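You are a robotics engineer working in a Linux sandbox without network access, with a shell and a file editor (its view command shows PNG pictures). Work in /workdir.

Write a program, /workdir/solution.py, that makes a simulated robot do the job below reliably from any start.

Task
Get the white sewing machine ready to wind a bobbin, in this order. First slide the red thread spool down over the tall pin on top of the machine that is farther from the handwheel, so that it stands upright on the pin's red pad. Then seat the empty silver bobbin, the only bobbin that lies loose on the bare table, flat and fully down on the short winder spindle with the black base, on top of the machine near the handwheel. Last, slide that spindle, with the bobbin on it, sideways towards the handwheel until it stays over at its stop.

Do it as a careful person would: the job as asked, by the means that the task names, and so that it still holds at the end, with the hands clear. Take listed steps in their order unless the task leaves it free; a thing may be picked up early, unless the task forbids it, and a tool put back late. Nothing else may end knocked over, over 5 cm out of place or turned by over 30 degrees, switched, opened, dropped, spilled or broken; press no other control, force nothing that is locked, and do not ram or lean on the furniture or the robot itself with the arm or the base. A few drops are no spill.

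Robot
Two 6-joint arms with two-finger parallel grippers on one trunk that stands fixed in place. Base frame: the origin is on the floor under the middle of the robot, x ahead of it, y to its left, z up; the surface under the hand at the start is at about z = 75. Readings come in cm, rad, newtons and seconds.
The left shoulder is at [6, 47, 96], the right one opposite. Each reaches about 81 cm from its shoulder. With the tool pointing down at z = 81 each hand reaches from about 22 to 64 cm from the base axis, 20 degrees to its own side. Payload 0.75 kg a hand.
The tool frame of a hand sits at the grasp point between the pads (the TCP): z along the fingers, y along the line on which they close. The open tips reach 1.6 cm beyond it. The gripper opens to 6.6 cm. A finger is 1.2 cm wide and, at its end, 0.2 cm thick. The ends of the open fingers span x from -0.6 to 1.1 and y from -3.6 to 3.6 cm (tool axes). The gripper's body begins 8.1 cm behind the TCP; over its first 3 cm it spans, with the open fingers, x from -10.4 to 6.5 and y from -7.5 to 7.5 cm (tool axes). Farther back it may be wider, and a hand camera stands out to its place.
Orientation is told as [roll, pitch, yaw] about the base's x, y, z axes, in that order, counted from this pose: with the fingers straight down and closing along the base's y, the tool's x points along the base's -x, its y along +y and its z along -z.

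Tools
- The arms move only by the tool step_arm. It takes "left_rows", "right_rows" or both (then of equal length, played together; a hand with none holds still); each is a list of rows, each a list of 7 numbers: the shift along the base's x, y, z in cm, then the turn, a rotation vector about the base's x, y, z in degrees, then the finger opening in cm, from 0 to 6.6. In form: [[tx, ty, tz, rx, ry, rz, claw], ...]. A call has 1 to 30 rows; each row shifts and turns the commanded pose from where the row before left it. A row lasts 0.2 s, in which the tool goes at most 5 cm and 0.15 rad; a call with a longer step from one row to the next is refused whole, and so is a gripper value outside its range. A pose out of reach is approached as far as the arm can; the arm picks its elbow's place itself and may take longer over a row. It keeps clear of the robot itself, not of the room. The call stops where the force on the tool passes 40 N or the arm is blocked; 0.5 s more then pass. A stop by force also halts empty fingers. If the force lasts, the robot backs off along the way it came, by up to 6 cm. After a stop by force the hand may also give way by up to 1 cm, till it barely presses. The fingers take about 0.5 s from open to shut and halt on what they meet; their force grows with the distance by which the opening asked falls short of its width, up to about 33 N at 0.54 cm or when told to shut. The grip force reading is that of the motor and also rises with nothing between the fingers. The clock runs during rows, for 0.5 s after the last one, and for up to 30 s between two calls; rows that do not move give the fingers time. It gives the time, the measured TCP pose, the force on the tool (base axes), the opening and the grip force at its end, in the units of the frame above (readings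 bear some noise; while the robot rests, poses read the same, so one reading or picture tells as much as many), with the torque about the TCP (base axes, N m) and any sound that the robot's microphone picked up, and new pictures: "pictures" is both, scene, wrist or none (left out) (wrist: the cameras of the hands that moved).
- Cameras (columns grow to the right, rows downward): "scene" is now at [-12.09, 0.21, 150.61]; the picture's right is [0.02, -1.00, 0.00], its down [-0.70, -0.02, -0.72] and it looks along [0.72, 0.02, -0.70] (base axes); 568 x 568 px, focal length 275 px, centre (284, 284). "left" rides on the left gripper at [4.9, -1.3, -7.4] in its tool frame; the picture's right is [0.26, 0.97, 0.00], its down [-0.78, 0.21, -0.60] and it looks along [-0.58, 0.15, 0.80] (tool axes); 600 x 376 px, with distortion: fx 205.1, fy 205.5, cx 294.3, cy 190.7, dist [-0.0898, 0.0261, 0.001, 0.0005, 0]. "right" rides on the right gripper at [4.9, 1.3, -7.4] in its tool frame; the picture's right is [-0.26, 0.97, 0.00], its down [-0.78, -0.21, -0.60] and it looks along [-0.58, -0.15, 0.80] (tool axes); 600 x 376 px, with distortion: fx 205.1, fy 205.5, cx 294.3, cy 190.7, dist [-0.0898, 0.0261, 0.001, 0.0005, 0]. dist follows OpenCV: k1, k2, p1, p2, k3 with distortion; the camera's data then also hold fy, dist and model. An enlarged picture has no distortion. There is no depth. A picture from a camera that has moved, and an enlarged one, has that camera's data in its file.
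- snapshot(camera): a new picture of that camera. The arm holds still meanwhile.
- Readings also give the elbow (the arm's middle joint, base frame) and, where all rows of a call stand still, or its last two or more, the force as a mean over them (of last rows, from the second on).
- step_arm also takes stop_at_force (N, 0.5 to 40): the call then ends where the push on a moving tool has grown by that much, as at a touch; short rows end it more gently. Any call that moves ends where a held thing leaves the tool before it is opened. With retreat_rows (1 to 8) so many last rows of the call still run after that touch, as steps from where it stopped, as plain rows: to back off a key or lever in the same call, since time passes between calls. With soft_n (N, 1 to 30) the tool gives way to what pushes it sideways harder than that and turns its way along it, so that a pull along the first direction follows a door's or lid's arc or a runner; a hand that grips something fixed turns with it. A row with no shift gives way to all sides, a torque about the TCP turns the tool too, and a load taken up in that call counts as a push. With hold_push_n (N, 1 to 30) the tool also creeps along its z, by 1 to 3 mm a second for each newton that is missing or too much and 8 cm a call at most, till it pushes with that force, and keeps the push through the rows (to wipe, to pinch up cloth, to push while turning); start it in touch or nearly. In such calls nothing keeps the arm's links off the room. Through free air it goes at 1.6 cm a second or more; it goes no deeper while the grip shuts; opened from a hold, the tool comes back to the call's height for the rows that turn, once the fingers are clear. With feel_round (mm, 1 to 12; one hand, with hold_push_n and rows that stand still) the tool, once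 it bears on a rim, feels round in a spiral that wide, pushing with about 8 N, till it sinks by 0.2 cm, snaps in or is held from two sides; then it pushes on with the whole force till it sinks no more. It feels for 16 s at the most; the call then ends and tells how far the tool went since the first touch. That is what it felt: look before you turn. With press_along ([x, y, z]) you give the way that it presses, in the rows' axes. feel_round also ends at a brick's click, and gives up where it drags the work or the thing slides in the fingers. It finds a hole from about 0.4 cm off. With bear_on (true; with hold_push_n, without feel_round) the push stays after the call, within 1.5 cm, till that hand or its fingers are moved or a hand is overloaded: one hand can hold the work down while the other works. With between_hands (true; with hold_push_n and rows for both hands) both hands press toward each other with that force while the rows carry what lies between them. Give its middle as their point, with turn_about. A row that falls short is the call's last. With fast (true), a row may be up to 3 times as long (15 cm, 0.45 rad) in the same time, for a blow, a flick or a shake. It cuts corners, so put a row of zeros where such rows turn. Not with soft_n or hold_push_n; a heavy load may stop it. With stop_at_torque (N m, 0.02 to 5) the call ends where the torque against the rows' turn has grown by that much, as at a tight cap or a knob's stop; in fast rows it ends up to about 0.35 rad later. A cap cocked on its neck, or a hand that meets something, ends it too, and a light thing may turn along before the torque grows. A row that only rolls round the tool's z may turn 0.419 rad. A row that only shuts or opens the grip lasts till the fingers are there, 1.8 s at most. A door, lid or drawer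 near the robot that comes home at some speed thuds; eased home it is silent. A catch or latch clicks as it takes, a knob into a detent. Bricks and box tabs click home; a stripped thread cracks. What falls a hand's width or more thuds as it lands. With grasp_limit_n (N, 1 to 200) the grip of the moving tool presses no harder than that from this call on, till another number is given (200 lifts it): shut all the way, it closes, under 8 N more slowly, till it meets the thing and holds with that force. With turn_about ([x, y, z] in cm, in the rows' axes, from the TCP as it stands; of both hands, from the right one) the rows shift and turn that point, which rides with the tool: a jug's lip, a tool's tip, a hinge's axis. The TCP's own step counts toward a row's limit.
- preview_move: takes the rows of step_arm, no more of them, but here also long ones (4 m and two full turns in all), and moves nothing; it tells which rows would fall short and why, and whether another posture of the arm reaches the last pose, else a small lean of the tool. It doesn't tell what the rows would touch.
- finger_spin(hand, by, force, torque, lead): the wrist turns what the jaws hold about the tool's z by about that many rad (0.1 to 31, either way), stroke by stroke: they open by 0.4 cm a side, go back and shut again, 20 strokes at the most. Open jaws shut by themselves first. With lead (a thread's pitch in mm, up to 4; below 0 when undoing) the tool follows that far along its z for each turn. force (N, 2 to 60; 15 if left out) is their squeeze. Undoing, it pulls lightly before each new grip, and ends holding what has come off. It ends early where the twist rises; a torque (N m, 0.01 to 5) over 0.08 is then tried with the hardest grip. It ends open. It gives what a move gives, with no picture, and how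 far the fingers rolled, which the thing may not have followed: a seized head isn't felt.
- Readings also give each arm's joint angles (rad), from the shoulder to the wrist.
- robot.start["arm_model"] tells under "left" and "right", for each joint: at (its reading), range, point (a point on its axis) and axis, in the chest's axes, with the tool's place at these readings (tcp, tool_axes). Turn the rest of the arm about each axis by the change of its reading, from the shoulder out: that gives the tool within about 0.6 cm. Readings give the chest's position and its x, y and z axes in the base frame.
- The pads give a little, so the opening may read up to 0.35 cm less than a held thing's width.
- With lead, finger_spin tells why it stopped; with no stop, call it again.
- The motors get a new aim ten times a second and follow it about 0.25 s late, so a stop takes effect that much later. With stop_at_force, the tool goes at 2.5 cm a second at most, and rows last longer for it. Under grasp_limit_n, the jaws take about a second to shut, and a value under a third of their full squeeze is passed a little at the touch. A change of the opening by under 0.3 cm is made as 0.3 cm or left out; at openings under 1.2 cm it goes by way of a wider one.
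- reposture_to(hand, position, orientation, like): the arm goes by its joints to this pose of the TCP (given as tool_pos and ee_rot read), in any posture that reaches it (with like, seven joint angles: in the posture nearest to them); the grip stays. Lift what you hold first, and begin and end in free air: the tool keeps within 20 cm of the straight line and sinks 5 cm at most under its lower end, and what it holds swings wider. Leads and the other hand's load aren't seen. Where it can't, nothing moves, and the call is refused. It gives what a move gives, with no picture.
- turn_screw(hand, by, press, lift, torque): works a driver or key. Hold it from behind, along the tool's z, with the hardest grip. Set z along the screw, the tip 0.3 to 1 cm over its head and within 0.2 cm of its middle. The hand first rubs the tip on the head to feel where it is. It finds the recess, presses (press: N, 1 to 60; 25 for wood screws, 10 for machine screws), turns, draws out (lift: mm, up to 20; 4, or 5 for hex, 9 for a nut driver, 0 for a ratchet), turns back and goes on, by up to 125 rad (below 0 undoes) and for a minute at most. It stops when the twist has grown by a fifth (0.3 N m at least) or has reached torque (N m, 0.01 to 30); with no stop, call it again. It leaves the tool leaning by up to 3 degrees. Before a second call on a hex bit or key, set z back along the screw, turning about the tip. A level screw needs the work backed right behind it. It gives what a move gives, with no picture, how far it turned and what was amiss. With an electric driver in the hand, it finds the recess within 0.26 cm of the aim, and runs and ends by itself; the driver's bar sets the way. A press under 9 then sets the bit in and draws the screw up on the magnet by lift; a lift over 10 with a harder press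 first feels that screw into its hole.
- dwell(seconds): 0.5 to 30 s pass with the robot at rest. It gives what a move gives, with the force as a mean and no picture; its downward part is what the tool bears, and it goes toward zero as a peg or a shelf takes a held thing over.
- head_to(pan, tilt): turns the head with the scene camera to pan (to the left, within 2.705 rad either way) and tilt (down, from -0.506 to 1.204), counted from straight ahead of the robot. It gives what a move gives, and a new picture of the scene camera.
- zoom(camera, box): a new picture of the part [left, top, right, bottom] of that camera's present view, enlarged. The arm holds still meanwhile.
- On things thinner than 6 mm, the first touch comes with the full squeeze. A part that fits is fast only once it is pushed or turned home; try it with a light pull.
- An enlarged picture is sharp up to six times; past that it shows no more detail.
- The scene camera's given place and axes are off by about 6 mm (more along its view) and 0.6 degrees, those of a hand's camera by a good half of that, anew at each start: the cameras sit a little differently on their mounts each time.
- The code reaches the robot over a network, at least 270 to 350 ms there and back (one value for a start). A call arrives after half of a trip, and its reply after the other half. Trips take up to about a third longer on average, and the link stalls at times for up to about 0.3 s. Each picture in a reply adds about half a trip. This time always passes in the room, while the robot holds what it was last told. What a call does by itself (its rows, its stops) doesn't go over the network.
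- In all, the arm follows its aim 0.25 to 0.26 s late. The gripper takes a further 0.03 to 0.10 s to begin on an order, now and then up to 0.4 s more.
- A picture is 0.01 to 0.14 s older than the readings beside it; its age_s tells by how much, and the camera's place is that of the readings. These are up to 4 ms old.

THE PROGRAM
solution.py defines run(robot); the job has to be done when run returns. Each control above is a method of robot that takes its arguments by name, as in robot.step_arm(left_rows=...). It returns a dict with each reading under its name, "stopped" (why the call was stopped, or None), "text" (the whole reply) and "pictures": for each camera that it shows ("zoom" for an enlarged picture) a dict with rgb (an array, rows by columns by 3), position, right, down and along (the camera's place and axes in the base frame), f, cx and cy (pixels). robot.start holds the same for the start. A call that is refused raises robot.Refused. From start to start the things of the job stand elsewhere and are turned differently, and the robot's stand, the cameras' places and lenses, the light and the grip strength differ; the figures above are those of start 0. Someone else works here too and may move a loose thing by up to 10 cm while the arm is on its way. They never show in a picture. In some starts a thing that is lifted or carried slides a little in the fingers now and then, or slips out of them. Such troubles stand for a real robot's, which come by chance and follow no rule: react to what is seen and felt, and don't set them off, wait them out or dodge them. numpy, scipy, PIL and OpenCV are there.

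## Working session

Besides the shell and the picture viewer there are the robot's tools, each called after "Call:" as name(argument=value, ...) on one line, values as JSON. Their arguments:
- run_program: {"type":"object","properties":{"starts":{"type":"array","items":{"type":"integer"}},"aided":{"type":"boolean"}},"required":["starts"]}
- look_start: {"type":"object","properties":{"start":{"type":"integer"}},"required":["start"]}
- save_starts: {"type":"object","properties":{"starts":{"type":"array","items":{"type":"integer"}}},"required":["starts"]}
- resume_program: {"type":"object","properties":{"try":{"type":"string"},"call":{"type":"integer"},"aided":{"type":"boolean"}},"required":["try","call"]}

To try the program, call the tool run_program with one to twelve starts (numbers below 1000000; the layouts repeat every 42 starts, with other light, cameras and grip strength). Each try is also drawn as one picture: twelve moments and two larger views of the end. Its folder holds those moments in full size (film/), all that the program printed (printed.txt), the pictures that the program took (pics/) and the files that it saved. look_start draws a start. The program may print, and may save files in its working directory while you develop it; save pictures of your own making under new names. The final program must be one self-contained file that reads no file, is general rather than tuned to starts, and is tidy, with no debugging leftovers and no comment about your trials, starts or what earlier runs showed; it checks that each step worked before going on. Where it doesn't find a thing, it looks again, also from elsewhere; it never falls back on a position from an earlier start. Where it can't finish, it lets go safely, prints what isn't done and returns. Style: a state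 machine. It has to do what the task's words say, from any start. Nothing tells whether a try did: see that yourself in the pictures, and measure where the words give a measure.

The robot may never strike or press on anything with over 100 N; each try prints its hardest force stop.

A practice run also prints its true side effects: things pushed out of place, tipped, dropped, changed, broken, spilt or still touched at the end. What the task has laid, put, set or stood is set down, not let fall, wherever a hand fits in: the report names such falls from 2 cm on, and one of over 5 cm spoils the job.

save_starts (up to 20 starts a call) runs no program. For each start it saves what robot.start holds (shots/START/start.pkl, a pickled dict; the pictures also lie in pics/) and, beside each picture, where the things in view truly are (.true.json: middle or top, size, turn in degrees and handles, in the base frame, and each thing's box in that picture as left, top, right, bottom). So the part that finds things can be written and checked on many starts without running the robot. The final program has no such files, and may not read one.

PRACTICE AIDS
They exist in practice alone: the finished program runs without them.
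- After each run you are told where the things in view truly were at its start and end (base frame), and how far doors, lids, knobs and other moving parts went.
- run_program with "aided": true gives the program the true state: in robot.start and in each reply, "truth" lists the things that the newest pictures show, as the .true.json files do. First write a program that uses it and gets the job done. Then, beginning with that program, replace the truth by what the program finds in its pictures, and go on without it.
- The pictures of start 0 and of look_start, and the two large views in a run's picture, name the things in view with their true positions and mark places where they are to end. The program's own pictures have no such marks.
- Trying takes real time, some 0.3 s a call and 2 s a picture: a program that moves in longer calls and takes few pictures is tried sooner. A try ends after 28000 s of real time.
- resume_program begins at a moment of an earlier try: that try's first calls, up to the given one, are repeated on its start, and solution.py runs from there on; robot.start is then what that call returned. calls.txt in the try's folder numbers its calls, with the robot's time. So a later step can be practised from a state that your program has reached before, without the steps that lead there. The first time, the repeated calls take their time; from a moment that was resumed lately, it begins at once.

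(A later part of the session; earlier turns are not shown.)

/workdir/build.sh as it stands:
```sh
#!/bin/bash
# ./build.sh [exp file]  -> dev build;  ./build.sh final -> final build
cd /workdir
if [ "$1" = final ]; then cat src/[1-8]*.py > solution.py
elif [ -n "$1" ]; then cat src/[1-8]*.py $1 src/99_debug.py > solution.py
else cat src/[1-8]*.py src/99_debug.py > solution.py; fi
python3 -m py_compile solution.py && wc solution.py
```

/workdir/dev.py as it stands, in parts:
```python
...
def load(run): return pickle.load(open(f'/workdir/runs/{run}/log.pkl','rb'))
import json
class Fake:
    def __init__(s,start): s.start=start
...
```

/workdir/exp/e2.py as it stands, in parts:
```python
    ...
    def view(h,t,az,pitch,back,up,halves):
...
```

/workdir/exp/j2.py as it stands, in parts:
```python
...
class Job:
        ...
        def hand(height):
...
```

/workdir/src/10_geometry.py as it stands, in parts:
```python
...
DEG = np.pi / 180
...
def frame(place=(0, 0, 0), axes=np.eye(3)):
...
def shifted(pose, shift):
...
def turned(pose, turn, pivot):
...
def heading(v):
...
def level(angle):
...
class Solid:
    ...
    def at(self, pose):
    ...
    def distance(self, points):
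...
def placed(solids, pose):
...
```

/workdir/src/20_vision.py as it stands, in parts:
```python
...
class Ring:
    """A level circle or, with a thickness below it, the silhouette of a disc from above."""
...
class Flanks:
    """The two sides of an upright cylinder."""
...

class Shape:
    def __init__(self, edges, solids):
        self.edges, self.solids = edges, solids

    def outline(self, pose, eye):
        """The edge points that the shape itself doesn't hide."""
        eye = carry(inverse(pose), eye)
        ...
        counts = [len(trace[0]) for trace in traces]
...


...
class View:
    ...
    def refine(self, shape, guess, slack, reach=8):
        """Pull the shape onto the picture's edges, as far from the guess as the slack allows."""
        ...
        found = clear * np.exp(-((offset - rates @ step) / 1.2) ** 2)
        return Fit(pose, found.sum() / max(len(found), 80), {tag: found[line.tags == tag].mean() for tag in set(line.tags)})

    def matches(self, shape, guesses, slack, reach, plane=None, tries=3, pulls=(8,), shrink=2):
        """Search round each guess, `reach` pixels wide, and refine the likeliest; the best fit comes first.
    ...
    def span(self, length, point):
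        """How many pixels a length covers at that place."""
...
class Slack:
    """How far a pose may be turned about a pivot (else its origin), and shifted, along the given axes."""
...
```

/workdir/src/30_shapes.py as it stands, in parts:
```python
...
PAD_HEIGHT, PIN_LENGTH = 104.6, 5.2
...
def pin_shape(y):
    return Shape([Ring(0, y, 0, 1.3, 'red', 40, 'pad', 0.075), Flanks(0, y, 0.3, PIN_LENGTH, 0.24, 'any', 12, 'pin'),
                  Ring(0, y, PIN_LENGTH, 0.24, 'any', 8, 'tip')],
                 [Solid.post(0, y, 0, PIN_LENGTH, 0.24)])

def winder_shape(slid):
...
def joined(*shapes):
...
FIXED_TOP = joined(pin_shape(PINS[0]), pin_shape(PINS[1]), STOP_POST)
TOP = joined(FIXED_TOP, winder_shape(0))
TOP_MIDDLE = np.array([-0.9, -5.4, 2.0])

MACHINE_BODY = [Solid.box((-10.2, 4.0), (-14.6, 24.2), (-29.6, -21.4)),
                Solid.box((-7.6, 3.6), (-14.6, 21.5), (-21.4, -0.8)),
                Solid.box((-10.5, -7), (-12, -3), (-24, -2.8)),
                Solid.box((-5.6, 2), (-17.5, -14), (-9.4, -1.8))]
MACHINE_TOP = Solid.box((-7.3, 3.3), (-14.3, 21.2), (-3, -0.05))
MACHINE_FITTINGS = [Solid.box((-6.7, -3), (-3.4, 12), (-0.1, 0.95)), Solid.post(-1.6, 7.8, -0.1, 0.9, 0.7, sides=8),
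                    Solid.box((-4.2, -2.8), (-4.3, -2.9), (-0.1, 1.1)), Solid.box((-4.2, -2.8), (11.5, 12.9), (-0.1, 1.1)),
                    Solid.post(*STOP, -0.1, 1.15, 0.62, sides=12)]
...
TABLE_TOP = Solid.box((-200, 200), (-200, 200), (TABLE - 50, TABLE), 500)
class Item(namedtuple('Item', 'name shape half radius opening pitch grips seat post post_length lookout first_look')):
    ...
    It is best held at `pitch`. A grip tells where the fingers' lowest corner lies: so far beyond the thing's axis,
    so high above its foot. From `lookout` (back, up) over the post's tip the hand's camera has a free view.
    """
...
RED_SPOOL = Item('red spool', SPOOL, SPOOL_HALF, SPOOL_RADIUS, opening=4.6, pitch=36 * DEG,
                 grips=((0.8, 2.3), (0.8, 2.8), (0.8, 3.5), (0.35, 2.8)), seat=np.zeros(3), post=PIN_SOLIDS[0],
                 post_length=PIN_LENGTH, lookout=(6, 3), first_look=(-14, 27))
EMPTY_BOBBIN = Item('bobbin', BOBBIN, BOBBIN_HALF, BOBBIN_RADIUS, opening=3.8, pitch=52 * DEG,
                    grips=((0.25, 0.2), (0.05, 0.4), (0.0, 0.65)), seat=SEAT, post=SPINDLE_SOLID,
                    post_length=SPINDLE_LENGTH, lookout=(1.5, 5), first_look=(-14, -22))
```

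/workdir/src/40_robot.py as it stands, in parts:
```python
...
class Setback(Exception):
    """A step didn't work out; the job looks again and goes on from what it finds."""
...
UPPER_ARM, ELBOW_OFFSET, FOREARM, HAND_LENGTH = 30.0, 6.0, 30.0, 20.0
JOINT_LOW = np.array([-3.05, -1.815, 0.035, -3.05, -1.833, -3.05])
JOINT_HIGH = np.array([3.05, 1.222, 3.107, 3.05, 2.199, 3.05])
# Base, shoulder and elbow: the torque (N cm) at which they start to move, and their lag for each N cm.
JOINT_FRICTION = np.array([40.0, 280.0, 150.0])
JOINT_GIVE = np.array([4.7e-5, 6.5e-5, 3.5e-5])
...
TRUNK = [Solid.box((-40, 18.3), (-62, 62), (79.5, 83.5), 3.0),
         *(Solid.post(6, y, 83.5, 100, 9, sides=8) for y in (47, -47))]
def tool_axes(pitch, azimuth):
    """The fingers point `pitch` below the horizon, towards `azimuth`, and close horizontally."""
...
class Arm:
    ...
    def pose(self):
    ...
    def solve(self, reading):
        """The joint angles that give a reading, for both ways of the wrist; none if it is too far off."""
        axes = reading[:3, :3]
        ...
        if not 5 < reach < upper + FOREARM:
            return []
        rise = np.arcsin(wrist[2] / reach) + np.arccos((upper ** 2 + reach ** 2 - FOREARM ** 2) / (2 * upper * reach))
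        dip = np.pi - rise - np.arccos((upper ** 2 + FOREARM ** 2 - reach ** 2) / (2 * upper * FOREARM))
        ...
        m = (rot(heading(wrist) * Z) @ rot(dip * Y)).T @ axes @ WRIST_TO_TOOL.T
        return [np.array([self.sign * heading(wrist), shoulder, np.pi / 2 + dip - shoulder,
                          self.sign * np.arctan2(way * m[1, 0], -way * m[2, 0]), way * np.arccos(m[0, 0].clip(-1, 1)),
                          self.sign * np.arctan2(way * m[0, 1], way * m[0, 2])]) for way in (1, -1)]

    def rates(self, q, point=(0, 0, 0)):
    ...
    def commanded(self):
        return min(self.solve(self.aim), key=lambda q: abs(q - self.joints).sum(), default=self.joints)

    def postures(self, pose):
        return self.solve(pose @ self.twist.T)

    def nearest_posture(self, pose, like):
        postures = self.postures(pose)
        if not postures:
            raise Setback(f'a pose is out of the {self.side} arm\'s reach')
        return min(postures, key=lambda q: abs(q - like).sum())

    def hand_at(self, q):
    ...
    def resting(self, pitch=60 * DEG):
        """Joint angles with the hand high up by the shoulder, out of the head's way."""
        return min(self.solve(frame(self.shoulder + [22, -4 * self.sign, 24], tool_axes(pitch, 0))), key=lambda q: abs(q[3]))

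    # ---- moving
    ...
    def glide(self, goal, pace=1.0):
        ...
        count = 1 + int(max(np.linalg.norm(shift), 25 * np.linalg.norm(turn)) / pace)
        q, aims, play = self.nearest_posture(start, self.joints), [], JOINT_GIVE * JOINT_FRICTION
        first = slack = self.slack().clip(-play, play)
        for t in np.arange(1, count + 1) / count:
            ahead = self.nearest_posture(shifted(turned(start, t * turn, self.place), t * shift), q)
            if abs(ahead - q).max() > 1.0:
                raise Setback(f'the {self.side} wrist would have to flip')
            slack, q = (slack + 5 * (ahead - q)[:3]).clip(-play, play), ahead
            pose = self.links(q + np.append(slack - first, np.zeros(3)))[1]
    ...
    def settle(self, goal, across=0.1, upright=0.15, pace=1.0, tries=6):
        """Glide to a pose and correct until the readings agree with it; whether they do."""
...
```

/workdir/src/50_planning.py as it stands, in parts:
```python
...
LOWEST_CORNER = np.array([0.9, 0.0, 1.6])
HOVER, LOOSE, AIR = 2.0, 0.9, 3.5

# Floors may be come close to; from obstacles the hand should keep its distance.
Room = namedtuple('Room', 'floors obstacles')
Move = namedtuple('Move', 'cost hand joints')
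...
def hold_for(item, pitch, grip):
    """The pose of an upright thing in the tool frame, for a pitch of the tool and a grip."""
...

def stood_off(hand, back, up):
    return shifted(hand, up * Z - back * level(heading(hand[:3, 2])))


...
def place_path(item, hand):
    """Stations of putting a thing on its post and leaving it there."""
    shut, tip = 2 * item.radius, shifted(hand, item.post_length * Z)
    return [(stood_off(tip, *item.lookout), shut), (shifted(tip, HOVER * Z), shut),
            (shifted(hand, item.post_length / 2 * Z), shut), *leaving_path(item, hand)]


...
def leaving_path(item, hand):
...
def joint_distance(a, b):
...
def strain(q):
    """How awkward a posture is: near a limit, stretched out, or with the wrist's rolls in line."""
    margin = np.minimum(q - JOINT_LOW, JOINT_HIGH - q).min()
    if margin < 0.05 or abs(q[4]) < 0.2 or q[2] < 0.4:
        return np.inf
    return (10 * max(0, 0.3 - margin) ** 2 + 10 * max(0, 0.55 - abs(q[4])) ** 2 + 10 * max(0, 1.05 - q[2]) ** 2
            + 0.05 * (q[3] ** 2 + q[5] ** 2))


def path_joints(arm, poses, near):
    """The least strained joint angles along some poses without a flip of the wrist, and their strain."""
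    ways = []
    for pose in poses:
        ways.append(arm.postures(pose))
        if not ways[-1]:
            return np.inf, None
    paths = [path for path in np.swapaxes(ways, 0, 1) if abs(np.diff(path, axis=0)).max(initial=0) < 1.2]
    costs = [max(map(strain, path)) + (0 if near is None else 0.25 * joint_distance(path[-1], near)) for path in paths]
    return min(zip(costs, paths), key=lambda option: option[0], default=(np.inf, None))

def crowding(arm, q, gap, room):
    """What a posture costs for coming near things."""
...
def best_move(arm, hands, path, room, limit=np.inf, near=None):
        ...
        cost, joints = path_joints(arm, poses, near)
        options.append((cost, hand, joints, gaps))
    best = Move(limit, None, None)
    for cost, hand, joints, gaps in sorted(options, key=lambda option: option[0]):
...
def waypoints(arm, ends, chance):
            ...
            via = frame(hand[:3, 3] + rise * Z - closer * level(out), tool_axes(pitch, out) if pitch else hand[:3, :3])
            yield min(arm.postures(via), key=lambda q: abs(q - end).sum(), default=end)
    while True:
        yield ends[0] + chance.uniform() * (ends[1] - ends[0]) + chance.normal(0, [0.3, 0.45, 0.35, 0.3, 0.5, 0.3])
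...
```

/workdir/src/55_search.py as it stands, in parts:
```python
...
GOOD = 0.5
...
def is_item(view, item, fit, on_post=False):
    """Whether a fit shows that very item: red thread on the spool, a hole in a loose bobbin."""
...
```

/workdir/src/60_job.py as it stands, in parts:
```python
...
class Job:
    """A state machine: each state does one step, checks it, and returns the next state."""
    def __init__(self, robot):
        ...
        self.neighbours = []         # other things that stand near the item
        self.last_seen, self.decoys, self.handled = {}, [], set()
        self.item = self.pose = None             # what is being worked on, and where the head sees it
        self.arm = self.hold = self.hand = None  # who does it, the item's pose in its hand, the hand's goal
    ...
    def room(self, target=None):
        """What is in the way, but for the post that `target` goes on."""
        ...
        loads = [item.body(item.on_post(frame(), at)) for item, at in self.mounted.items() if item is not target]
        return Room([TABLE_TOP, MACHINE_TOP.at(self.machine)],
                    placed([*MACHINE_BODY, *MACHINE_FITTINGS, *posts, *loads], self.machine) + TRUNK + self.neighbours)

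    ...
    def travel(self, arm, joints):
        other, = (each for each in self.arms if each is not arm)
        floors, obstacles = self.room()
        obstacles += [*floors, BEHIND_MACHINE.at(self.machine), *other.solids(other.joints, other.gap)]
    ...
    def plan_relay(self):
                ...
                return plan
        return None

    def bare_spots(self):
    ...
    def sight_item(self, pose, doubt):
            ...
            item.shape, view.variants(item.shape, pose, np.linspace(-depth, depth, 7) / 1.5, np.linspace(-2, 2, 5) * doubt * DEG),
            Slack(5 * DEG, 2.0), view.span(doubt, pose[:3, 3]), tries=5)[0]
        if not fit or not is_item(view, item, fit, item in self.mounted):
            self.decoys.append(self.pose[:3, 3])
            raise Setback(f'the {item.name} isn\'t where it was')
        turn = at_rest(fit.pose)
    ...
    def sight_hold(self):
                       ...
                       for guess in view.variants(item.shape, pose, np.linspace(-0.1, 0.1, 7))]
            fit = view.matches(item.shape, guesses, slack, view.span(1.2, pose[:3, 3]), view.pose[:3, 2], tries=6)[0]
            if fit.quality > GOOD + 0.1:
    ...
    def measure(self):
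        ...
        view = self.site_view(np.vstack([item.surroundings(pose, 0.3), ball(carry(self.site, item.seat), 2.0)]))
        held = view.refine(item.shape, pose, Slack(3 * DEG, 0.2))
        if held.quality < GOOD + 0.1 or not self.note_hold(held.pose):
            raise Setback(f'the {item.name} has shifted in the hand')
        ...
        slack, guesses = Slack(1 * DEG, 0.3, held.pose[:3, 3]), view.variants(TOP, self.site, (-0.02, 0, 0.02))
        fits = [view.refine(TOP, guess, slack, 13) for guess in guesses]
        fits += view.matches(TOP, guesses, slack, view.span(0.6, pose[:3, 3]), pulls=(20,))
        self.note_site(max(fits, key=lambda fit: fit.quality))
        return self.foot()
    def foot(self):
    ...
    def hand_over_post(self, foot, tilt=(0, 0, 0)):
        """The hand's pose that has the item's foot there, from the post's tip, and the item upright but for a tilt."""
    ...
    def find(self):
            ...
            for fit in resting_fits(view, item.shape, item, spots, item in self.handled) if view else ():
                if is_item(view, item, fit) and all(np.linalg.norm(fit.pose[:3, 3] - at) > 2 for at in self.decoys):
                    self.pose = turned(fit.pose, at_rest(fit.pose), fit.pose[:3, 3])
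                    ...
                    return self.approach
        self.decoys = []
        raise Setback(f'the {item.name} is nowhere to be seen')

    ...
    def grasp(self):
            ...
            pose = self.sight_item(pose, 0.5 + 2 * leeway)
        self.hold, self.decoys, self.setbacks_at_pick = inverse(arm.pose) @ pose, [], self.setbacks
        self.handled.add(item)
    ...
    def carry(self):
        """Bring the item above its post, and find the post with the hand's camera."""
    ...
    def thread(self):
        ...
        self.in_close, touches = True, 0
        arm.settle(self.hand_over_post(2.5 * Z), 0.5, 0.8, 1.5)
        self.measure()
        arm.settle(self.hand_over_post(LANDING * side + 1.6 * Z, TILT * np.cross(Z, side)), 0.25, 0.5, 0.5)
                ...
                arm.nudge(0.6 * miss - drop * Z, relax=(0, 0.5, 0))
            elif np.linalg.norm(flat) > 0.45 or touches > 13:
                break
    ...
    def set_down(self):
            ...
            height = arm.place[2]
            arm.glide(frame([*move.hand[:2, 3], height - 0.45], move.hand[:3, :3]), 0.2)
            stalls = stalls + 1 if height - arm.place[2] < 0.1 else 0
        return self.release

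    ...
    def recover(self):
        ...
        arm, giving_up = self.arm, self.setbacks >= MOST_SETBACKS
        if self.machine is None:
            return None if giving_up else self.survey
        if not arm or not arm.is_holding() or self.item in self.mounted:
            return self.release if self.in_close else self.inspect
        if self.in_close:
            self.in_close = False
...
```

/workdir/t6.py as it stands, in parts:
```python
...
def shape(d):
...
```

```bash
cd /workdir && sed -i 's/^class Fake:/class Fake:\n    class Refused(Exception): pass/' dev.py && python3 t4.py > /tmp/t4_both.txt; python3 t4b.py > /tmp/t4_pos.txt; cat /tmp/t4_both.txt; diff /tmp/t4_both.txt /tmp/t4_pos.txt | grep '^>'
```

```text
 0 | l c2.2 p36 h4.5 pick -60 (1.6) put -50 el0.95 w0.7 | r c0.9 p52 h2.0 pick 140 (0.6) put  90 el1.03 w1.2 | r c0.4 p46 h2.0   90 el1.10
 1 | l c0.9 p36 h4.0 pick   0 (0.7) put -50 el0.97 w0.7 | r c0.9 p52 h2.0 pick 140 (0.7) put  90 el1.03 w1.2 | r c0.4 p46 h2.0   90 el1.10
 2 | l c1.0 p36 h4.0 pick  30 (0.9) put -60 el1.36 w0.7 | r c1.1 p46 h2.0 pick 150 (0.5) put  80 el0.95 w1.0 | r c0.7 p41 h1.9   90 el0.94
 3 | l c1.1 p36 h4.0 pick -90 (0.9) put -50 el0.97 w0.7 | r c0.8 p52 h2.0 pick 140 (0.5) put  90 el1.03 w1.2 | r c0.4 p46 h2.0   90 el1.10
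 4 | r c1.3 p28 h3.8 pick 100 (0.9) put   0 el0.97 w1.1 | r c1.0 p52 h2.0 pick 150 (0.6) put  80 el1.03 w1.2 | r c0.6 p41 h1.9   90 el1.04
 5 | l c0.9 p36 h4.0 pick  80 (0.7) put -40 el1.00 w0.7 | r c1.3 p46 h2.0 pick 140 (0.6) put  70 el1.01 w1.0 | r c0.8 p41 h1.9   80 el1.03
 6 | l c1.9 p41 h4.0 pick  20 (1.1) put -50 el0.79 w0.8 | r c0.8 p52 h2.0 pick 150 (0.6) put  90 el1.03 w1.2 | r c0.4 p46 h2.0   90 el1.10
 7 | l c0.8 p32 h3.9 pick  80 (0.7) put -20 el1.01 w0.7 | l c2.6 p36 h2.1 pick -30 (0.7) put -40 el0.92 w0.7 | r c1.8 p32 h1.8   80 el0.85
 8 | l c1.4 p28 h3.8 pick  90 (0.8) put -30 el0.89 w0.6 | r c1.1 p52 h2.0 pick 120 (0.6) put  70 el1.03 w1.1 | r c0.7 p46 h2.0   80 el1.00
 9 | l c0.9 p36 h4.0 pick -90 (0.8) put -40 el0.97 w0.7 | r c2.9 p36 h2.3 pick  20 (0.5) put  60 el0.89 w0.7 | r c1.8 p32 h1.8   80 el0.85
10 | l c1.3 p32 h3.9 pick-120 (1.1) put -30 el0.98 w0.7 | r c0.8 p52 h2.0 pick 130 (0.6) put  90 el1.03 w1.2 | r c0.4 p46 h2.0   90 el1.10
11 | l c1.2 p46 h4.1 pick  30 (0.9) put -50 el1.15 w0.9 | r c1.1 p46 h2.0 pick 150 (0.5) put  80 el0.95 w1.0 | r c0.7 p41 h1.9   90 el0.94
12 | l c1.4 p36 h4.0 pick -70 (1.2) put -50 el0.97 w0.7 | r c0.9 p52 h2.0 pick 160 (0.7) put  90 el1.03 w1.2 | r c0.4 p46 h2.0   90 el1.10
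13 | l c1.1 p41 h4.0 pick -80 (1.0) put -40 el1.27 w0.7 | r c1.3 p41 h1.9 pick  80 (0.6) put  90 el0.94 w1.1 | r c0.7 p41 h1.9   90 el0.94
14 | l c0.7 p36 h4.0 pick  10 (0.6) put -50 el0.99 w0.7 | r c1.3 p46 h2.0 pick 110 (0.6) put  70 el1.01 w1.0 | r c0.8 p41 h1.9   80 el1.03
15 | r c2.3 p24 h3.8 pick  80 (1.8) put  -0 el1.06 w1.0 | r c1.0 p52 h2.0 pick 140 (0.6) put  80 el1.03 w1.2 | r c0.6 p41 h1.9   90 el1.04
16 | l c0.9 p36 h4.0 pick  80 (0.8) put -30 el1.30 w0.6 | l c2.0 p46 h2.2 pick -20 (0.4) put -40 el1.08 w0.8 | l c2.9 p36 h2.3  -40 el1.43
17 | l c1.0 p36 h4.0 pick-100 (0.8) put -50 el0.97 w0.7 | r c0.9 p52 h2.0 pick 150 (0.6) put  90 el1.03 w1.2 | r c0.4 p46 h2.0   90 el1.10
18 | l c1.3 p24 h3.8 pick-110 (0.6) put -30 el1.00 w0.6 | r c1.0 p52 h2.0 pick 150 (0.6) put  70 el1.03 w1.1 | r c0.7 p46 h2.0   80 el1.00
19 | l c0.7 p36 h4.0 pick  10 (0.6) put -50 el0.99 w0.7 | r c1.3 p46 h2.0 pick 150 (0.6) put  70 el1.01 w1.0 | r c0.8 p41 h1.9   80 el1.03
20 | l c1.0 p41 h4.0 pick  20 (0.9) put -50 el1.27 w0.7 | r c1.2 p46 h2.0 pick 170 (0.6) put  80 el0.95 w1.0 | r c0.7 p41 h1.9   90 el0.94
21 | r c0.7 p32 h3.9 pick  60 (0.4) put -10 el1.79 w1.2 | r c1.0 p52 h2.0 pick  60 (0.6) put  90 el1.56 w1.5 | r c0.4 p52 h2.0   90 el1.45
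22 | l c1.3 p36 h4.0 pick-110 (1.1) put -50 el0.97 w0.7 | r c0.8 p52 h2.0 pick 140 (0.6) put  90 el1.03 w1.2 | r c0.4 p46 h2.0   90 el1.10
23 | l c1.0 p36 h4.0 pick-120 (0.8) put -50 el0.97 w0.7 | r c0.8 p52 h2.0 pick 130 (0.6) put  90 el1.03 w1.2 | r c0.4 p46 h2.0   90 el1.10
24 | l c1.8 p24 h3.8 pick -40 (0.4) put -30 el0.74 w0.5 | r c3.3 p36 h2.3 pick  30 (0.5) put  50 el0.89 w0.7 | r c2.1 p32 h1.8   70 el0.91
25 | l c2.3 p24 h3.8 pick-130 (1.4) put -30 el0.86 w0.7 | r c0.8 p52 h2.0 pick 140 (0.6) put  90 el1.16 w1.3 | r c0.4 p52 h2.0   90 el1.05
26 | l c3.1 p20 h4.2 pick-110 (0.7) put -30 el0.72 w0.6 | r c0.9 p52 h2.0 pick 140 (0.6) put  80 el1.03 w1.2 | r c0.6 p41 h1.9   90 el1.04
27 | l c3.2 p24 h3.8 pick -50 (0.8) put -40 el0.73 w0.5 | r c1.0 p52 h2.0 pick 120 (0.6) put  80 el1.03 w1.2 | r c0.6 p41 h1.9   90 el1.04
28 | r c0.7 p36 h4.0 pick -10 (0.5) put -20 el1.00 w1.6 | r c1.4 p52 h2.0 pick-100 (1.1) put  90 el1.64 w1.1 | r c0.4 p52 h2.0   90 el1.55
29 | l c1.0 p36 h4.0 pick-100 (0.8) put -40 el0.97 w0.7 | r c2.9 p36 h2.3 pick 110 (0.5) put  60 el0.89 w0.7 | r c1.8 p32 h1.8   80 el0.85
30 | l c1.9 p24 h3.8 pick -20 (0.4) put -30 el0.74 w0.5 | r c3.3 p36 h2.3 pick  20 (0.5) put  50 el0.89 w0.7 | r c2.1 p32 h1.8   70 el0.91
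31 | l c0.9 p36 h4.0 pick  80 (0.8) put -30 el1.36 w0.6 | l c2.5 p36 h2.1 pick -90 (0.8) put -40 el1.35 w0.5 | r c1.5 p32 h1.8   80 el0.96
32 | l c0.8 p41 h4.0 pick  30 (0.6) put -40 el1.25 w0.7 | l c2.4 p46 h2.2 pick   0 (0.8) put -40 el1.10 w0.8 | r c1.5 p32 h1.8   80 el0.96
33 | l c1.1 p36 h4.0 pick -80 (0.9) put -50 el0.97 w0.7 | r c0.8 p52 h2.0 pick 150 (0.6) put  90 el1.03 w1.2 | r c0.4 p46 h2.0   90 el1.10
34 | l c1.3 p32 h3.9 pick -80 (1.0) put -30 el0.98 w0.7 | r c0.9 p52 h2.0 pick 160 (0.7) put  90 el1.03 w1.2 | r c0.4 p46 h2.0   90 el1.10
35 | l c3.0 p20 h4.2 pick -70 (0.6) put -30 el0.72 w0.6 | r c0.9 p52 h2.0 pick 140 (0.6) put  80 el1.03 w1.2 | r c0.6 p41 h1.9   90 el1.04
36 | l c2.3 p36 h4.0 pick-150 (2.2) put -30 el1.36 w0.7 | r c1.1 p46 h2.0 pick 140 (0.5) put  80 el0.95 w1.0 | r c0.7 p41 h1.9   90 el0.94
37 | r c1.6 p24 h3.8 pick  90 (1.0) put  -0 el1.06 w1.0 | r c0.9 p52 h2.0 pick 130 (0.6) put  80 el1.03 w1.2 | r c0.6 p41 h1.9   90 el1.04
38 | l c0.9 p36 h4.0 pick-120 (0.7) put -50 el0.99 w0.7 | r c1.3 p46 h2.0 pick 150 (0.6) put  70 el1.01 w1.0 | r c0.8 p41 h1.9   80 el1.03
39 | l c0.8 p32 h3.9 pick -50 (0.6) put -30 el1.00 w0.6 | bobbin NONE [ 51.9 -10.6] 0.7s | l c2.8 p36 h2.3  -40 el1.00
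40 | l c1.1 p41 h4.0 pick-140 (1.0) put -40 el1.27 w0.7 | r c1.1 p46 h2.0 pick 150 (0.5) put  80 el0.95 w1.0 | r c0.7 p41 h1.9   90 el0.94
41 | l c3.2 p24 h3.8 pick -50 (0.8) put -40 el0.73 w0.5 | r c1.0 p52 h2.0 pick 150 (0.7) put  80 el1.03 w1.2 | r c0.6 p41 h1.9   90 el1.04
>  0 | l c2.3 p41 h4.0 pick  50 (1.5) put -50 el0.79 w0.8 | r c0.9 p52 h2.0 pick 140 (0.6) put  90 el1.03 w1.2 | r c0.4 p46 h2.0   90 el1.10
>  1 | l c1.3 p36 h4.0 pick  20 (1.1) put -50 el0.97 w0.7 | r c0.9 p52 h2.0 pick 140 (0.7) put  90 el1.03 w1.2 | r c0.4 p46 h2.0   90 el1.10
>  2 | l c1.1 p41 h4.0 pick-120 (1.0) put -50 el1.27 w0.7 | r c1.1 p46 h2.0 pick 150 (0.5) put  80 el0.95 w1.0 | r c0.7 p41 h1.9   90 el0.94
>  3 | l c1.3 p36 h4.0 pick -90 (1.1) put -60 el0.96 w0.7 | r c0.8 p52 h2.0 pick 140 (0.5) put  90 el1.03 w1.2 | r c0.4 p46 h2.0   90 el1.10
>  4 | r c1.3 p36 h4.0 pick 110 (0.8) put  10 el0.94 w1.0 | r c1.0 p52 h2.0 pick 150 (0.6) put  80 el1.03 w1.2 | r c0.6 p41 h1.9   90 el1.04
>  9 | l c0.9 p36 h4.0 pick -90 (0.8) put -40 el0.97 w0.7 | r c2.9 p36 h2.3 pick 120 (0.5) put  60 el0.89 w0.7 | r c1.8 p32 h1.8   80 el0.85
> 10 | l c1.5 p36 h4.0 pick-120 (1.3) put -60 el0.96 w0.7 | r c0.8 p52 h2.0 pick 130 (0.6) put  90 el1.03 w1.2 | r c0.4 p46 h2.0   90 el1.10
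> 11 | l c1.4 p46 h4.1 pick  50 (1.2) put -40 el1.15 w0.9 | r c1.1 p46 h2.0 pick 150 (0.5) put  80 el0.95 w1.0 | r c0.7 p41 h1.9   90 el0.94
> 12 | l c1.6 p36 h4.0 pick-110 (1.5) put -60 el0.96 w0.7 | r c0.9 p52 h2.0 pick 160 (0.7) put  90 el1.03 w1.2 | r c0.4 p46 h2.0   90 el1.10
> 13 | l c1.2 p41 h4.0 pick -80 (1.1) put -50 el1.27 w0.7 | r c1.3 p46 h2.0 pick 100 (0.8) put  80 el0.95 w1.0 | r c0.7 p41 h1.9   90 el0.94
> 14 | l c1.1 p36 h4.0 pick  40 (1.0) put -40 el1.00 w0.7 | r c1.3 p46 h2.0 pick 110 (0.6) put  70 el1.01 w1.0 | r c0.8 p41 h1.9   80 el1.03
> 15 | r c2.7 p36 h4.0 pick  80 (2.1) put  10 el0.94 w1.0 | r c1.0 p52 h2.0 pick 140 (0.6) put  80 el1.03 w1.2 | r c0.6 p41 h1.9   90 el1.04
> 16 | l c0.9 p41 h4.0 pick 100 (0.7) put -30 el1.18 w0.7 | l c2.0 p46 h2.2 pick -20 (0.4) put -40 el1.08 w0.8 | l c2.9 p36 h2.3  -40 el1.43
> 17 | l c1.5 p36 h4.0 pick-100 (1.3) put -60 el0.96 w0.7 | r c0.9 p52 h2.0 pick 150 (0.6) put  90 el1.03 w1.2 | r c0.4 p46 h2.0   90 el1.10
> 18 | l c1.6 p28 h3.8 pick-130 (1.0) put -30 el0.89 w0.6 | r c1.0 p52 h2.0 pick 150 (0.6) put  70 el1.03 w1.1 | r c0.7 p46 h2.0   80 el1.00
> 19 | l c1.1 p36 h4.0 pick  40 (0.9) put -40 el1.00 w0.7 | r c1.3 p46 h2.0 pick 150 (0.6) put  70 el1.01 w1.0 | r c0.8 p41 h1.9   80 el1.03
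> 20 | l c1.3 p46 h4.1 pick  40 (1.0) put -40 el1.15 w0.9 | r c1.2 p46 h2.0 pick 170 (0.6) put  80 el0.95 w1.0 | r c0.7 p41 h1.9   90 el0.94
> 21 | r c0.8 p41 h4.0 pick -30 (0.5) put -30 el1.44 w1.5 | r c1.0 p52 h2.0 pick  60 (0.6) put  90 el1.56 w1.5 | r c0.4 p52 h2.0   90 el1.45
> 22 | l c1.4 p36 h4.0 pick-110 (1.2) put -60 el0.96 w0.7 | r c0.8 p52 h2.0 pick 140 (0.6) put  90 el1.03 w1.2 | r c0.4 p46 h2.0   90 el1.10
> 23 | l c1.1 p36 h4.0 pick-120 (0.9) put -60 el0.96 w0.7 | r c0.8 p52 h2.0 pick 130 (0.6) put  90 el1.03 w1.2 | r c0.4 p46 h2.0   90 el1.10
> 24 | l c2.1 p24 h3.8 pick  50 (0.6) put -30 el0.74 w0.5 | r c3.4 p36 h2.3 pick 140 (0.6) put  50 el0.89 w0.7 | r c2.1 p32 h1.8   70 el0.91
> 25 | l c2.7 p24 h3.8 pick-130 (1.8) put -30 el0.86 w0.7 | r c0.8 p52 h2.0 pick 140 (0.6) put  90 el1.16 w1.3 | r c0.4 p52 h2.0   90 el1.05
> 26 | l c3.6 p24 h3.8 pick 100 (1.1) put -40 el0.73 w0.5 | r c0.9 p52 h2.0 pick 140 (0.6) put  80 el1.03 w1.2 | r c0.6 p41 h1.9   90 el1.04
> 27 | l c3.4 p24 h3.8 pick  50 (1.0) put -40 el0.73 w0.5 | r c1.0 p52 h2.0 pick 120 (0.6) put  80 el1.03 w1.2 | r c0.6 p41 h1.9   90 el1.04
> 28 | r c0.7 p36 h4.0 pick -10 (0.5) put -20 el1.00 w1.6 | r c1.4 p52 h2.0 pick-100 (1.2) put  90 el1.64 w1.1 | r c0.4 p52 h2.0   90 el1.55
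> 30 | l c2.3 p24 h3.8 pick  40 (0.8) put -30 el0.74 w0.5 | r c3.4 p36 h2.3 pick 130 (0.6) put  50 el0.89 w0.7 | r c2.1 p32 h1.8   70 el0.91
> 31 | l c0.9 p41 h4.0 pick  80 (0.8) put -30 el1.25 w0.7 | l c2.6 p46 h2.2 pick -90 (1.0) put -40 el1.10 w0.8 | r c1.5 p32 h1.8   80 el0.96
> 32 | l c1.0 p46 h4.1 pick-110 (0.7) put -50 el1.10 w0.9 | l c2.4 p46 h2.2 pick   0 (0.8) put -40 el1.10 w0.8 | r c1.5 p32 h1.8   80 el0.96
> 33 | l c1.7 p36 h4.0 pick -90 (1.5) put -60 el0.96 w0.7 | r c0.8 p52 h2.0 pick 150 (0.6) put  90 el1.03 w1.2 | r c0.4 p46 h2.0   90 el1.10
> 34 | l c2.3 p36 h4.0 pick -80 (2.1) put -60 el0.96 w0.7 | r c0.9 p52 h2.0 pick 160 (0.7) put  90 el1.03 w1.2 | r c0.4 p46 h2.0   90 el1.10
> 35 | l c3.1 p20 h4.2 pick  70 (0.8) put -30 el0.72 w0.6 | r c0.9 p52 h2.0 pick 140 (0.6) put  80 el1.03 w1.2 | r c0.6 p41 h1.9   90 el1.04
> 36 | l c2.4 p52 h4.1 pick-170 (1.8) put -50 el0.97 w1.0 | r c1.1 p46 h2.0 pick 140 (0.5) put  80 el0.95 w1.0 | r c0.7 p41 h1.9   90 el0.94
> 37 | r c1.8 p28 h3.8 pick  90 (1.4) put  -0 el0.97 w1.1 | r c0.9 p52 h2.0 pick 130 (0.6) put  80 el1.03 w1.2 | r c0.6 p41 h1.9   90 el1.04
> 39 | l c0.8 p32 h3.9 pick 100 (0.6) put -20 el0.97 w0.6 | bobbin NONE [ 51.9 -10.6] 0.8s | l c2.8 p36 h2.3  -40 el1.00
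> 40 | l c1.3 p46 h4.1 pick-130 (1.0) put -50 el1.15 w0.9 | r c1.1 p46 h2.0 pick 150 (0.5) put  80 el0.95 w1.0 | r c0.7 p41 h1.9   90 el0.94
> 41 | l c3.6 p24 h4.3 pick  40 (1.0) put -40 el0.70 w0.5 | r c1.0 p52 h2.0 pick 150 (0.7) put  80 el1.03 w1.2 | r c0.6 p41 h1.9   90 el1.04
```

```bash
cd /workdir && python3 - <<'EOF'
import re
def sub(path, old, new, n=1):
    s=open(path).read()
    assert s.count(old)>=1, (path, old[:60])
    assert n==0 or s.count(old)==n, (path, old[:60], s.count(old))
    open(path,'w').write(s.replace(old,new))
R='src/40_robot.py'; P='src/50_planning.py'; J='src/60_job.py'; V='src/20_vision.py'; S='src/30_shapes.py'
sub(R,"""JOINT_LOW = np.array([-3.05, -1.815, 0.035, -3.05, -1.833, -3.05])
""","""# The wrist is kept bent to one side, since rows can't lead it through its straight position.
JOINT_LOW = np.array([-3.05, -1.815, 0.035, -3.05, 0.2, -3.05])
""")
sub(R,'''        """The joint angles that give a reading, for both ways of the wrist; none if it is too far off."""''',
'''        """The joint angles that give a reading; None if it is too far off."""''')
sub(R,"""            return []
        rise""","""            return None
        rise""")
sub(R,"""        return [np.array([self.sign * heading(wrist), shoulder, np.pi / 2 + dip - shoulder,
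                          self.sign * np.arctan2(way * m[1, 0], -way * m[2, 0]), way * np.arccos(m[0, 0].clip(-1, 1)),
                          self.sign * np.arctan2(way * m[0, 1], way * m[0, 2])]) for way in (1, -1)]
""","""        return np.array([self.sign * heading(wrist), shoulder, np.pi / 2 + dip - shoulder,
                         self.sign * np.arctan2(m[1, 0], -m[2, 0]), np.arccos(m[0, 0].clip(-1, 1)),
                         self.sign * np.arctan2(m[0, 1], m[0, 2])])
""")
sub(R,"""        return min(self.solve(self.aim), key=lambda q: abs(q - self.joints).sum(), default=self.joints)

    def postures(self, pose):
        return self.solve(pose @ self.twist.T)

    def nearest_posture(self, pose, like):
        postures = self.postures(pose)
        if not postures:
            raise Setback(f'a pose is out of the {self.side} arm\\'s reach')
        return min(postures, key=lambda q: abs(q - like).sum())
""","""        q = self.solve(self.aim)
        return self.joints if q is None else q

    def posture(self, pose):
        return self.solve(pose @ self.twist.T)
""")
sub(R,"""        return min(self.solve(frame(self.shoulder + [22, -4 * self.sign, 24], tool_axes(pitch, 0))), key=lambda q: abs(q[3]))
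""","""        return self.solve(frame(self.shoulder + [22, -4 * self.sign, 24], tool_axes(pitch, 0)))
""")
sub(R,"""        q, aims, play = self.nearest_posture(start, self.joints), [], JOINT_GIVE * JOINT_FRICTION
""","""        q, aims, play = self.posture(start), [], JOINT_GIVE * JOINT_FRICTION
""")
sub(R,"""            ahead = self.nearest_posture(shifted(turned(start, t * turn, self.place), t * shift), q)
            if abs(ahead - q).max() > 1.0:
                raise Setback(f'the {self.side} wrist would have to flip')
""","""            ahead = self.posture(shifted(turned(start, t * turn, self.place), t * shift))
            if ahead is None or abs(ahead - q).max() > 1.0:
                raise Setback(f'the {self.side} arm can\\'t go that way')
""")
# planning
sub(P,"""# Floors may be come close to; from obstacles the hand should keep its distance.
Room = namedtuple('Room', 'floors obstacles')""","""# Floors may be come close to; from obstacles the hand should keep its distance; shunned poses have failed before.
Room = namedtuple('Room', 'floors obstacles shunned')""")
sub(P,"""def stood_off(hand, back, up):
    return shifted(hand, up * Z - back * level(heading(hand[:3, 2])))
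""","""def lookout(item, hand):
    \"\"\"The hand raised over the post, and drawn back until its camera sees the seat past the held thing.\"\"\"
    height, back = item.post_length + item.lookout, -level(heading(hand[:3, 2]))
    below_fingers = (height + item.half + 1.5) * -hand[2, 0]
    return shifted(hand, height * Z + back * max(0, below_fingers - CAMERA_DROP) / (back @ hand[:3, 0]))
""")
sub(P,"""    shut, tip = 2 * item.radius, shifted(hand, item.post_length * Z)
    return [(stood_off(tip, *item.lookout), shut), (shifted(tip, HOVER * Z), shut),
            (shifted(hand, item.post_length / 2 * Z), shut), *leaving_path(item, hand)]
""","""    poses = [lookout(item, hand), shifted(hand, (item.post_length + HOVER) * Z), shifted(hand, item.post_length / 2 * Z)]
    return [(pose, 2 * item.radius) for pose in poses] + leaving_path(item, hand)
""")
sub(P,"HOVER, LOOSE, AIR = 2.0, 0.9, 3.5","HOVER, LOOSE, AIR, CAMERA_DROP = 2.0, 0.9, 3.5, 4.9")
sub(P,"""    if margin < 0.05 or abs(q[4]) < 0.2 or q[2] < 0.4:
        return np.inf
    return (10 * max(0, 0.3 - margin) ** 2 + 10 * max(0, 0.55 - abs(q[4])) ** 2 + 10 * max(0, 1.05 - q[2]) ** 2
            + 0.05 * (q[3] ** 2 + q[5] ** 2))
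""","""    if margin < 0.05 or q[2] < 0.4:
        return np.inf
    return 12 * max(0, 0.33 - margin) ** 2 + 10 * max(0, 1.05 - q[2]) ** 2 + 0.04 * (q[3] ** 2 + q[5] ** 2)
""")
sub(P,'''    """How awkward a posture is: near a limit, stretched out, or with the wrist's rolls in line."""''','''    """How awkward a posture is: near a limit, stretched out, or twisted."""''')
s=open(P).read()
a=s.index('def path_joints'); b=s.index('def crowding')
s=s[:a]+'''def path_joints(arm, poses, near):
    """How strained the arm is along some poses, and its joint angles there."""
    path = list(itertools.takewhile(lambda q: q is not None, map(arm.posture, poses)))
    if len(path) < len(poses) or abs(np.diff(path, axis=0)).max(initial=0) > 1.2:
        return np.inf, None
    return max(map(strain, path)) + (0 if near is None else 0.2 * joint_distance(path[-1], near)), np.array(path)


'''+s[b:]
open(P,'w').write(s)
sub(P,"""        options.append((cost, hand, joints, gaps))
    best = Move""","""        cost += 0.7 * sum(np.linalg.norm((hand - old)[:3] * [7, 7, 7, 1]) < 4 for old in room.shunned)
        options.append((cost, hand, joints, gaps))
    best = Move""")
sub(P,"""            yield min(arm.postures(via), key=lambda q: abs(q - end).sum(), default=end)
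""","""            if arm.posture(via) is not None:
                yield arm.posture(via)
""")
# shapes
sub(S,"""    return Shape([Ring(0, y, 0, 1.3, 'red', 40, 'pad', 0.075), Flanks(0, y, 0.3, PIN_LENGTH, 0.24, 'any', 12, 'pin'),
                  Ring(0, y, PIN_LENGTH, 0.24, 'any', 8, 'tip')],""","""    return Shape([Ring(0, y, 0, 1.3, 'red', 40, 'pad', 0.075), Flanks(0, y, 0.3, 3.7, 0.24, 'any', 8, 'pin'),
                  Flanks(0, y, 3.7, PIN_LENGTH, 0.24, 'any', 7, 'pin'), Ring(0, y, PIN_LENGTH, 0.24, 'any', 8, 'tip')],""")
sub(S,"From `lookout` (back, up) over the post's tip the hand's camera has a free view.","From `lookout` over the post's tip the hand's camera has a free view.")
sub(S,"lookout=(6, 3)","lookout=2.8"); sub(S,"lookout=(1.5, 5)","lookout=5.0")
sub(S,"""TOP = joined(FIXED_TOP, winder_shape(0))
""","""TOP = joined(FIXED_TOP, winder_shape(0))
TOP_FROM_NEAR = Shape(TOP.edges, TOP.solids, enough=30)
""")
sub(V,"""class Shape:
    def __init__(self, edges, solids):
        self.edges, self.solids = edges, solids
""","""class Shape:
    \"\"\"Edges, the solids that may hide them, and how many of their points must show for a full score.\"\"\"

    def __init__(self, edges, solids, enough=80):
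        self.edges, self.solids, self.enough = edges, solids, enough
""")
sub(V,"found.sum() / max(len(found), 80)","found.sum() / max(len(found), shape.enough)")
# job
sub(J,"""        self.last_seen, self.decoys, self.handled = {}, [], set()
""","""        self.last_seen, self.handled = {}, set()
        self.misses, self.shunned = [], []       # where the item was looked for in vain; hand poses that failed
""")
sub(J,"""        return Room([TABLE_TOP, MACHINE_TOP.at(self.machine)],
                    placed([*MACHINE_BODY, *MACHINE_FITTINGS, *posts, *loads], self.machine) + TRUNK + self.neighbours)""",
"""        obstacles = placed([*MACHINE_BODY, *MACHINE_FITTINGS, *posts, *loads], self.machine) + TRUNK + self.neighbours
        return Room([TABLE_TOP, MACHINE_TOP.at(self.machine)], obstacles, self.shunned)""")
sub(J,"floors, obstacles = self.room()","floors, obstacles, _ = self.room()")
sub(J,"""            Slack(5 * DEG, 2.0), view.span(doubt, pose[:3, 3]), tries=5)[0]
        if not fit or not is_item(view, item, fit, item in self.mounted):
            self.decoys.append(self.pose[:3, 3])
""","""            Slack(5 * DEG, 2.0), view.span(doubt, pose[:3, 3]), tries=5, pulls=(8, 20))[0]
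        if not fit or not is_item(view, item, fit, item in self.mounted):
            self.misses.append(self.pose[:3, 3])
""")
sub(J,"""            fit = view.matches(item.shape, guesses, slack, view.span(1.2, pose[:3, 3]), view.pose[:3, 2], tries=6)[0]""",
"""            fit = view.matches(item.shape, guesses, slack, view.span(1.2, pose[:3, 3]), view.pose[:3, 2], 6, (8, 20))[0]""")
sub(J,"""        held = view.refine(item.shape, pose, Slack(3 * DEG, 0.2))
        if held.quality < GOOD + 0.1 or""","""        held = view.refine(item.shape, pose, Slack(3 * DEG, 0.2))
        if held.quality < GOOD or""")
sub(J,"""        fits = [view.refine(TOP, guess, slack, 13) for guess in guesses]
        fits += view.matches(TOP, guesses, slack, view.span(0.6, pose[:3, 3]), pulls=(20,))
""","""        fits = [view.refine(TOP_FROM_NEAR, guess, slack, 13) for guess in guesses]
        fits += view.matches(TOP_FROM_NEAR, guesses, slack, view.span(0.6, pose[:3, 3]), pulls=(20,))
""")
sub(J,"""                if is_item(view, item, fit) and all(np.linalg.norm(fit.pose[:3, 3] - at) > 2 for at in self.decoys):""",
"""                if is_item(view, item, fit) and sum(np.linalg.norm(fit.pose[:3, 3] - at) < 2 for at in self.misses) < 2:""")
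sub(J,"        self.decoys = []\n","        self.misses = []\n")
sub(J,"self.hold, self.decoys, self.setbacks_at_pick","self.hold, self.misses, self.setbacks_at_pick")
sub(J,"""        arm.settle(self.hand_over_post(2.5 * Z), 0.5, 0.8, 1.5)
""","""        arm.settle(self.hand_over_post(0.25 * self.foot() + 1.7 * Z), 0.5, 0.8, 1.5)
""")
sub(J,"touches > 13","touches > 18")
sub(J,"""            stalls = stalls + 1 if height - arm.place[2] < 0.1 else 0
""","""            sunk = height - arm.place[2]
            stalls = stalls + 1 + (arm.force[2] > 15) if sunk < 0.1 + 0.005 * arm.force[2] else 0
""")
sub(J,"height - 0.45]","height - 0.35]")
sub(J,"""        if self.machine is None:
            return None if giving_up else self.survey
""","""        if self.machine is None:
            return None if giving_up else self.survey
        if self.hand is not None:
            self.shunned.append(self.hand)
""")
EOF
grep -n "postures\|nearest_posture\|stood_off\|decoys" src/*.py; python3 - <<'EOF'
import os; os.chdir('/workdir')
from dev import *
st=pickle.load(open('shots/0/start.pkl','rb')); job=Job(Fake(st))
for p in (60,35,10): print(job.arms[0].resting(p*DEG))
for item in (RED_SPOOL,EMPTY_BOBBIN):
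    for p in (20,24,28,36,46,52,60):
        hold=hold_for(item,p*DEG,item.grips[0]); pose=frame([0,0,item.half]); hand=frame(axes=tool_axes(p*DEG,0)); hand=frame(pose[:3,3]-hand[:3,:3]@hold[:3,3],hand[:3,:3])
        lo=lookout(item,hand); cam=carry(lo,[4.9,0,-7.4]); foot=carry(lo@hold,[-item.radius,0,-item.half]); foot=(lo@hold)[:3,3]+[-item.radius,0,-item.half]
        print(item.name,p,(lo-hand)[:3,3],'seat angle',round(np.degrees(np.arctan2(cam[2],-cam[0]))),'foot angle',round(np.degrees(np.arctan2(cam[2]-foot[2],foot[0]-cam[0]))))
EOF
```

```text
src/40_robot.py:209:    def swing_through(self, postures):
src/40_robot.py:212:        for goal in postures:
[-0.322 -0.668  1.751  0.159  1.557 -0.283]
[-0.619 -0.924  2.061  0.535  1.198 -0.601]
[-1.048 -1.105  2.384  1.225  1.137 -1.155]
red spool 20 [-18.368   0.      8.   ] seat angle 19 foot angle 12
red spool 24 [-14.681   0.      8.   ] seat angle 23 foot angle 16
red spool 28 [-11.943   0.      8.   ] seat angle 28 foot angle 21
red spool 36 [-8.043  0.     8.   ] seat angle 36 foot angle 30
red spool 46 [-4.68  0.    8.  ] seat angle 47 foot angle 40
red spool 52 [-3.079  0.     8.   ] seat angle 54 foot angle 46
red spool 60 [-1.212  0.     8.   ] seat angle 63 foot angle 54
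bobbin 20 [-8.986  0.     6.41 ] seat angle 18 foot angle -3
bobbin 24 [-7.011  0.     6.41 ] seat angle 22 foot angle 1
bobbin 28 [-5.521  0.     6.41 ] seat angle 26 foot angle 6
bobbin 36 [-3.342  0.     6.41 ] seat angle 34 foot angle 15
bobbin 46 [-1.382  0.     6.41 ] seat angle 45 foot angle 26
bobbin 52 [-0.411  0.     6.41 ] seat angle 52 foot angle 33
bobbin 60 [0.   0.   6.41] seat angle 58 foot angle 42
```

```bash
cd /workdir
./build.sh
```

```text
 1534  9223 74826 solution.py
```

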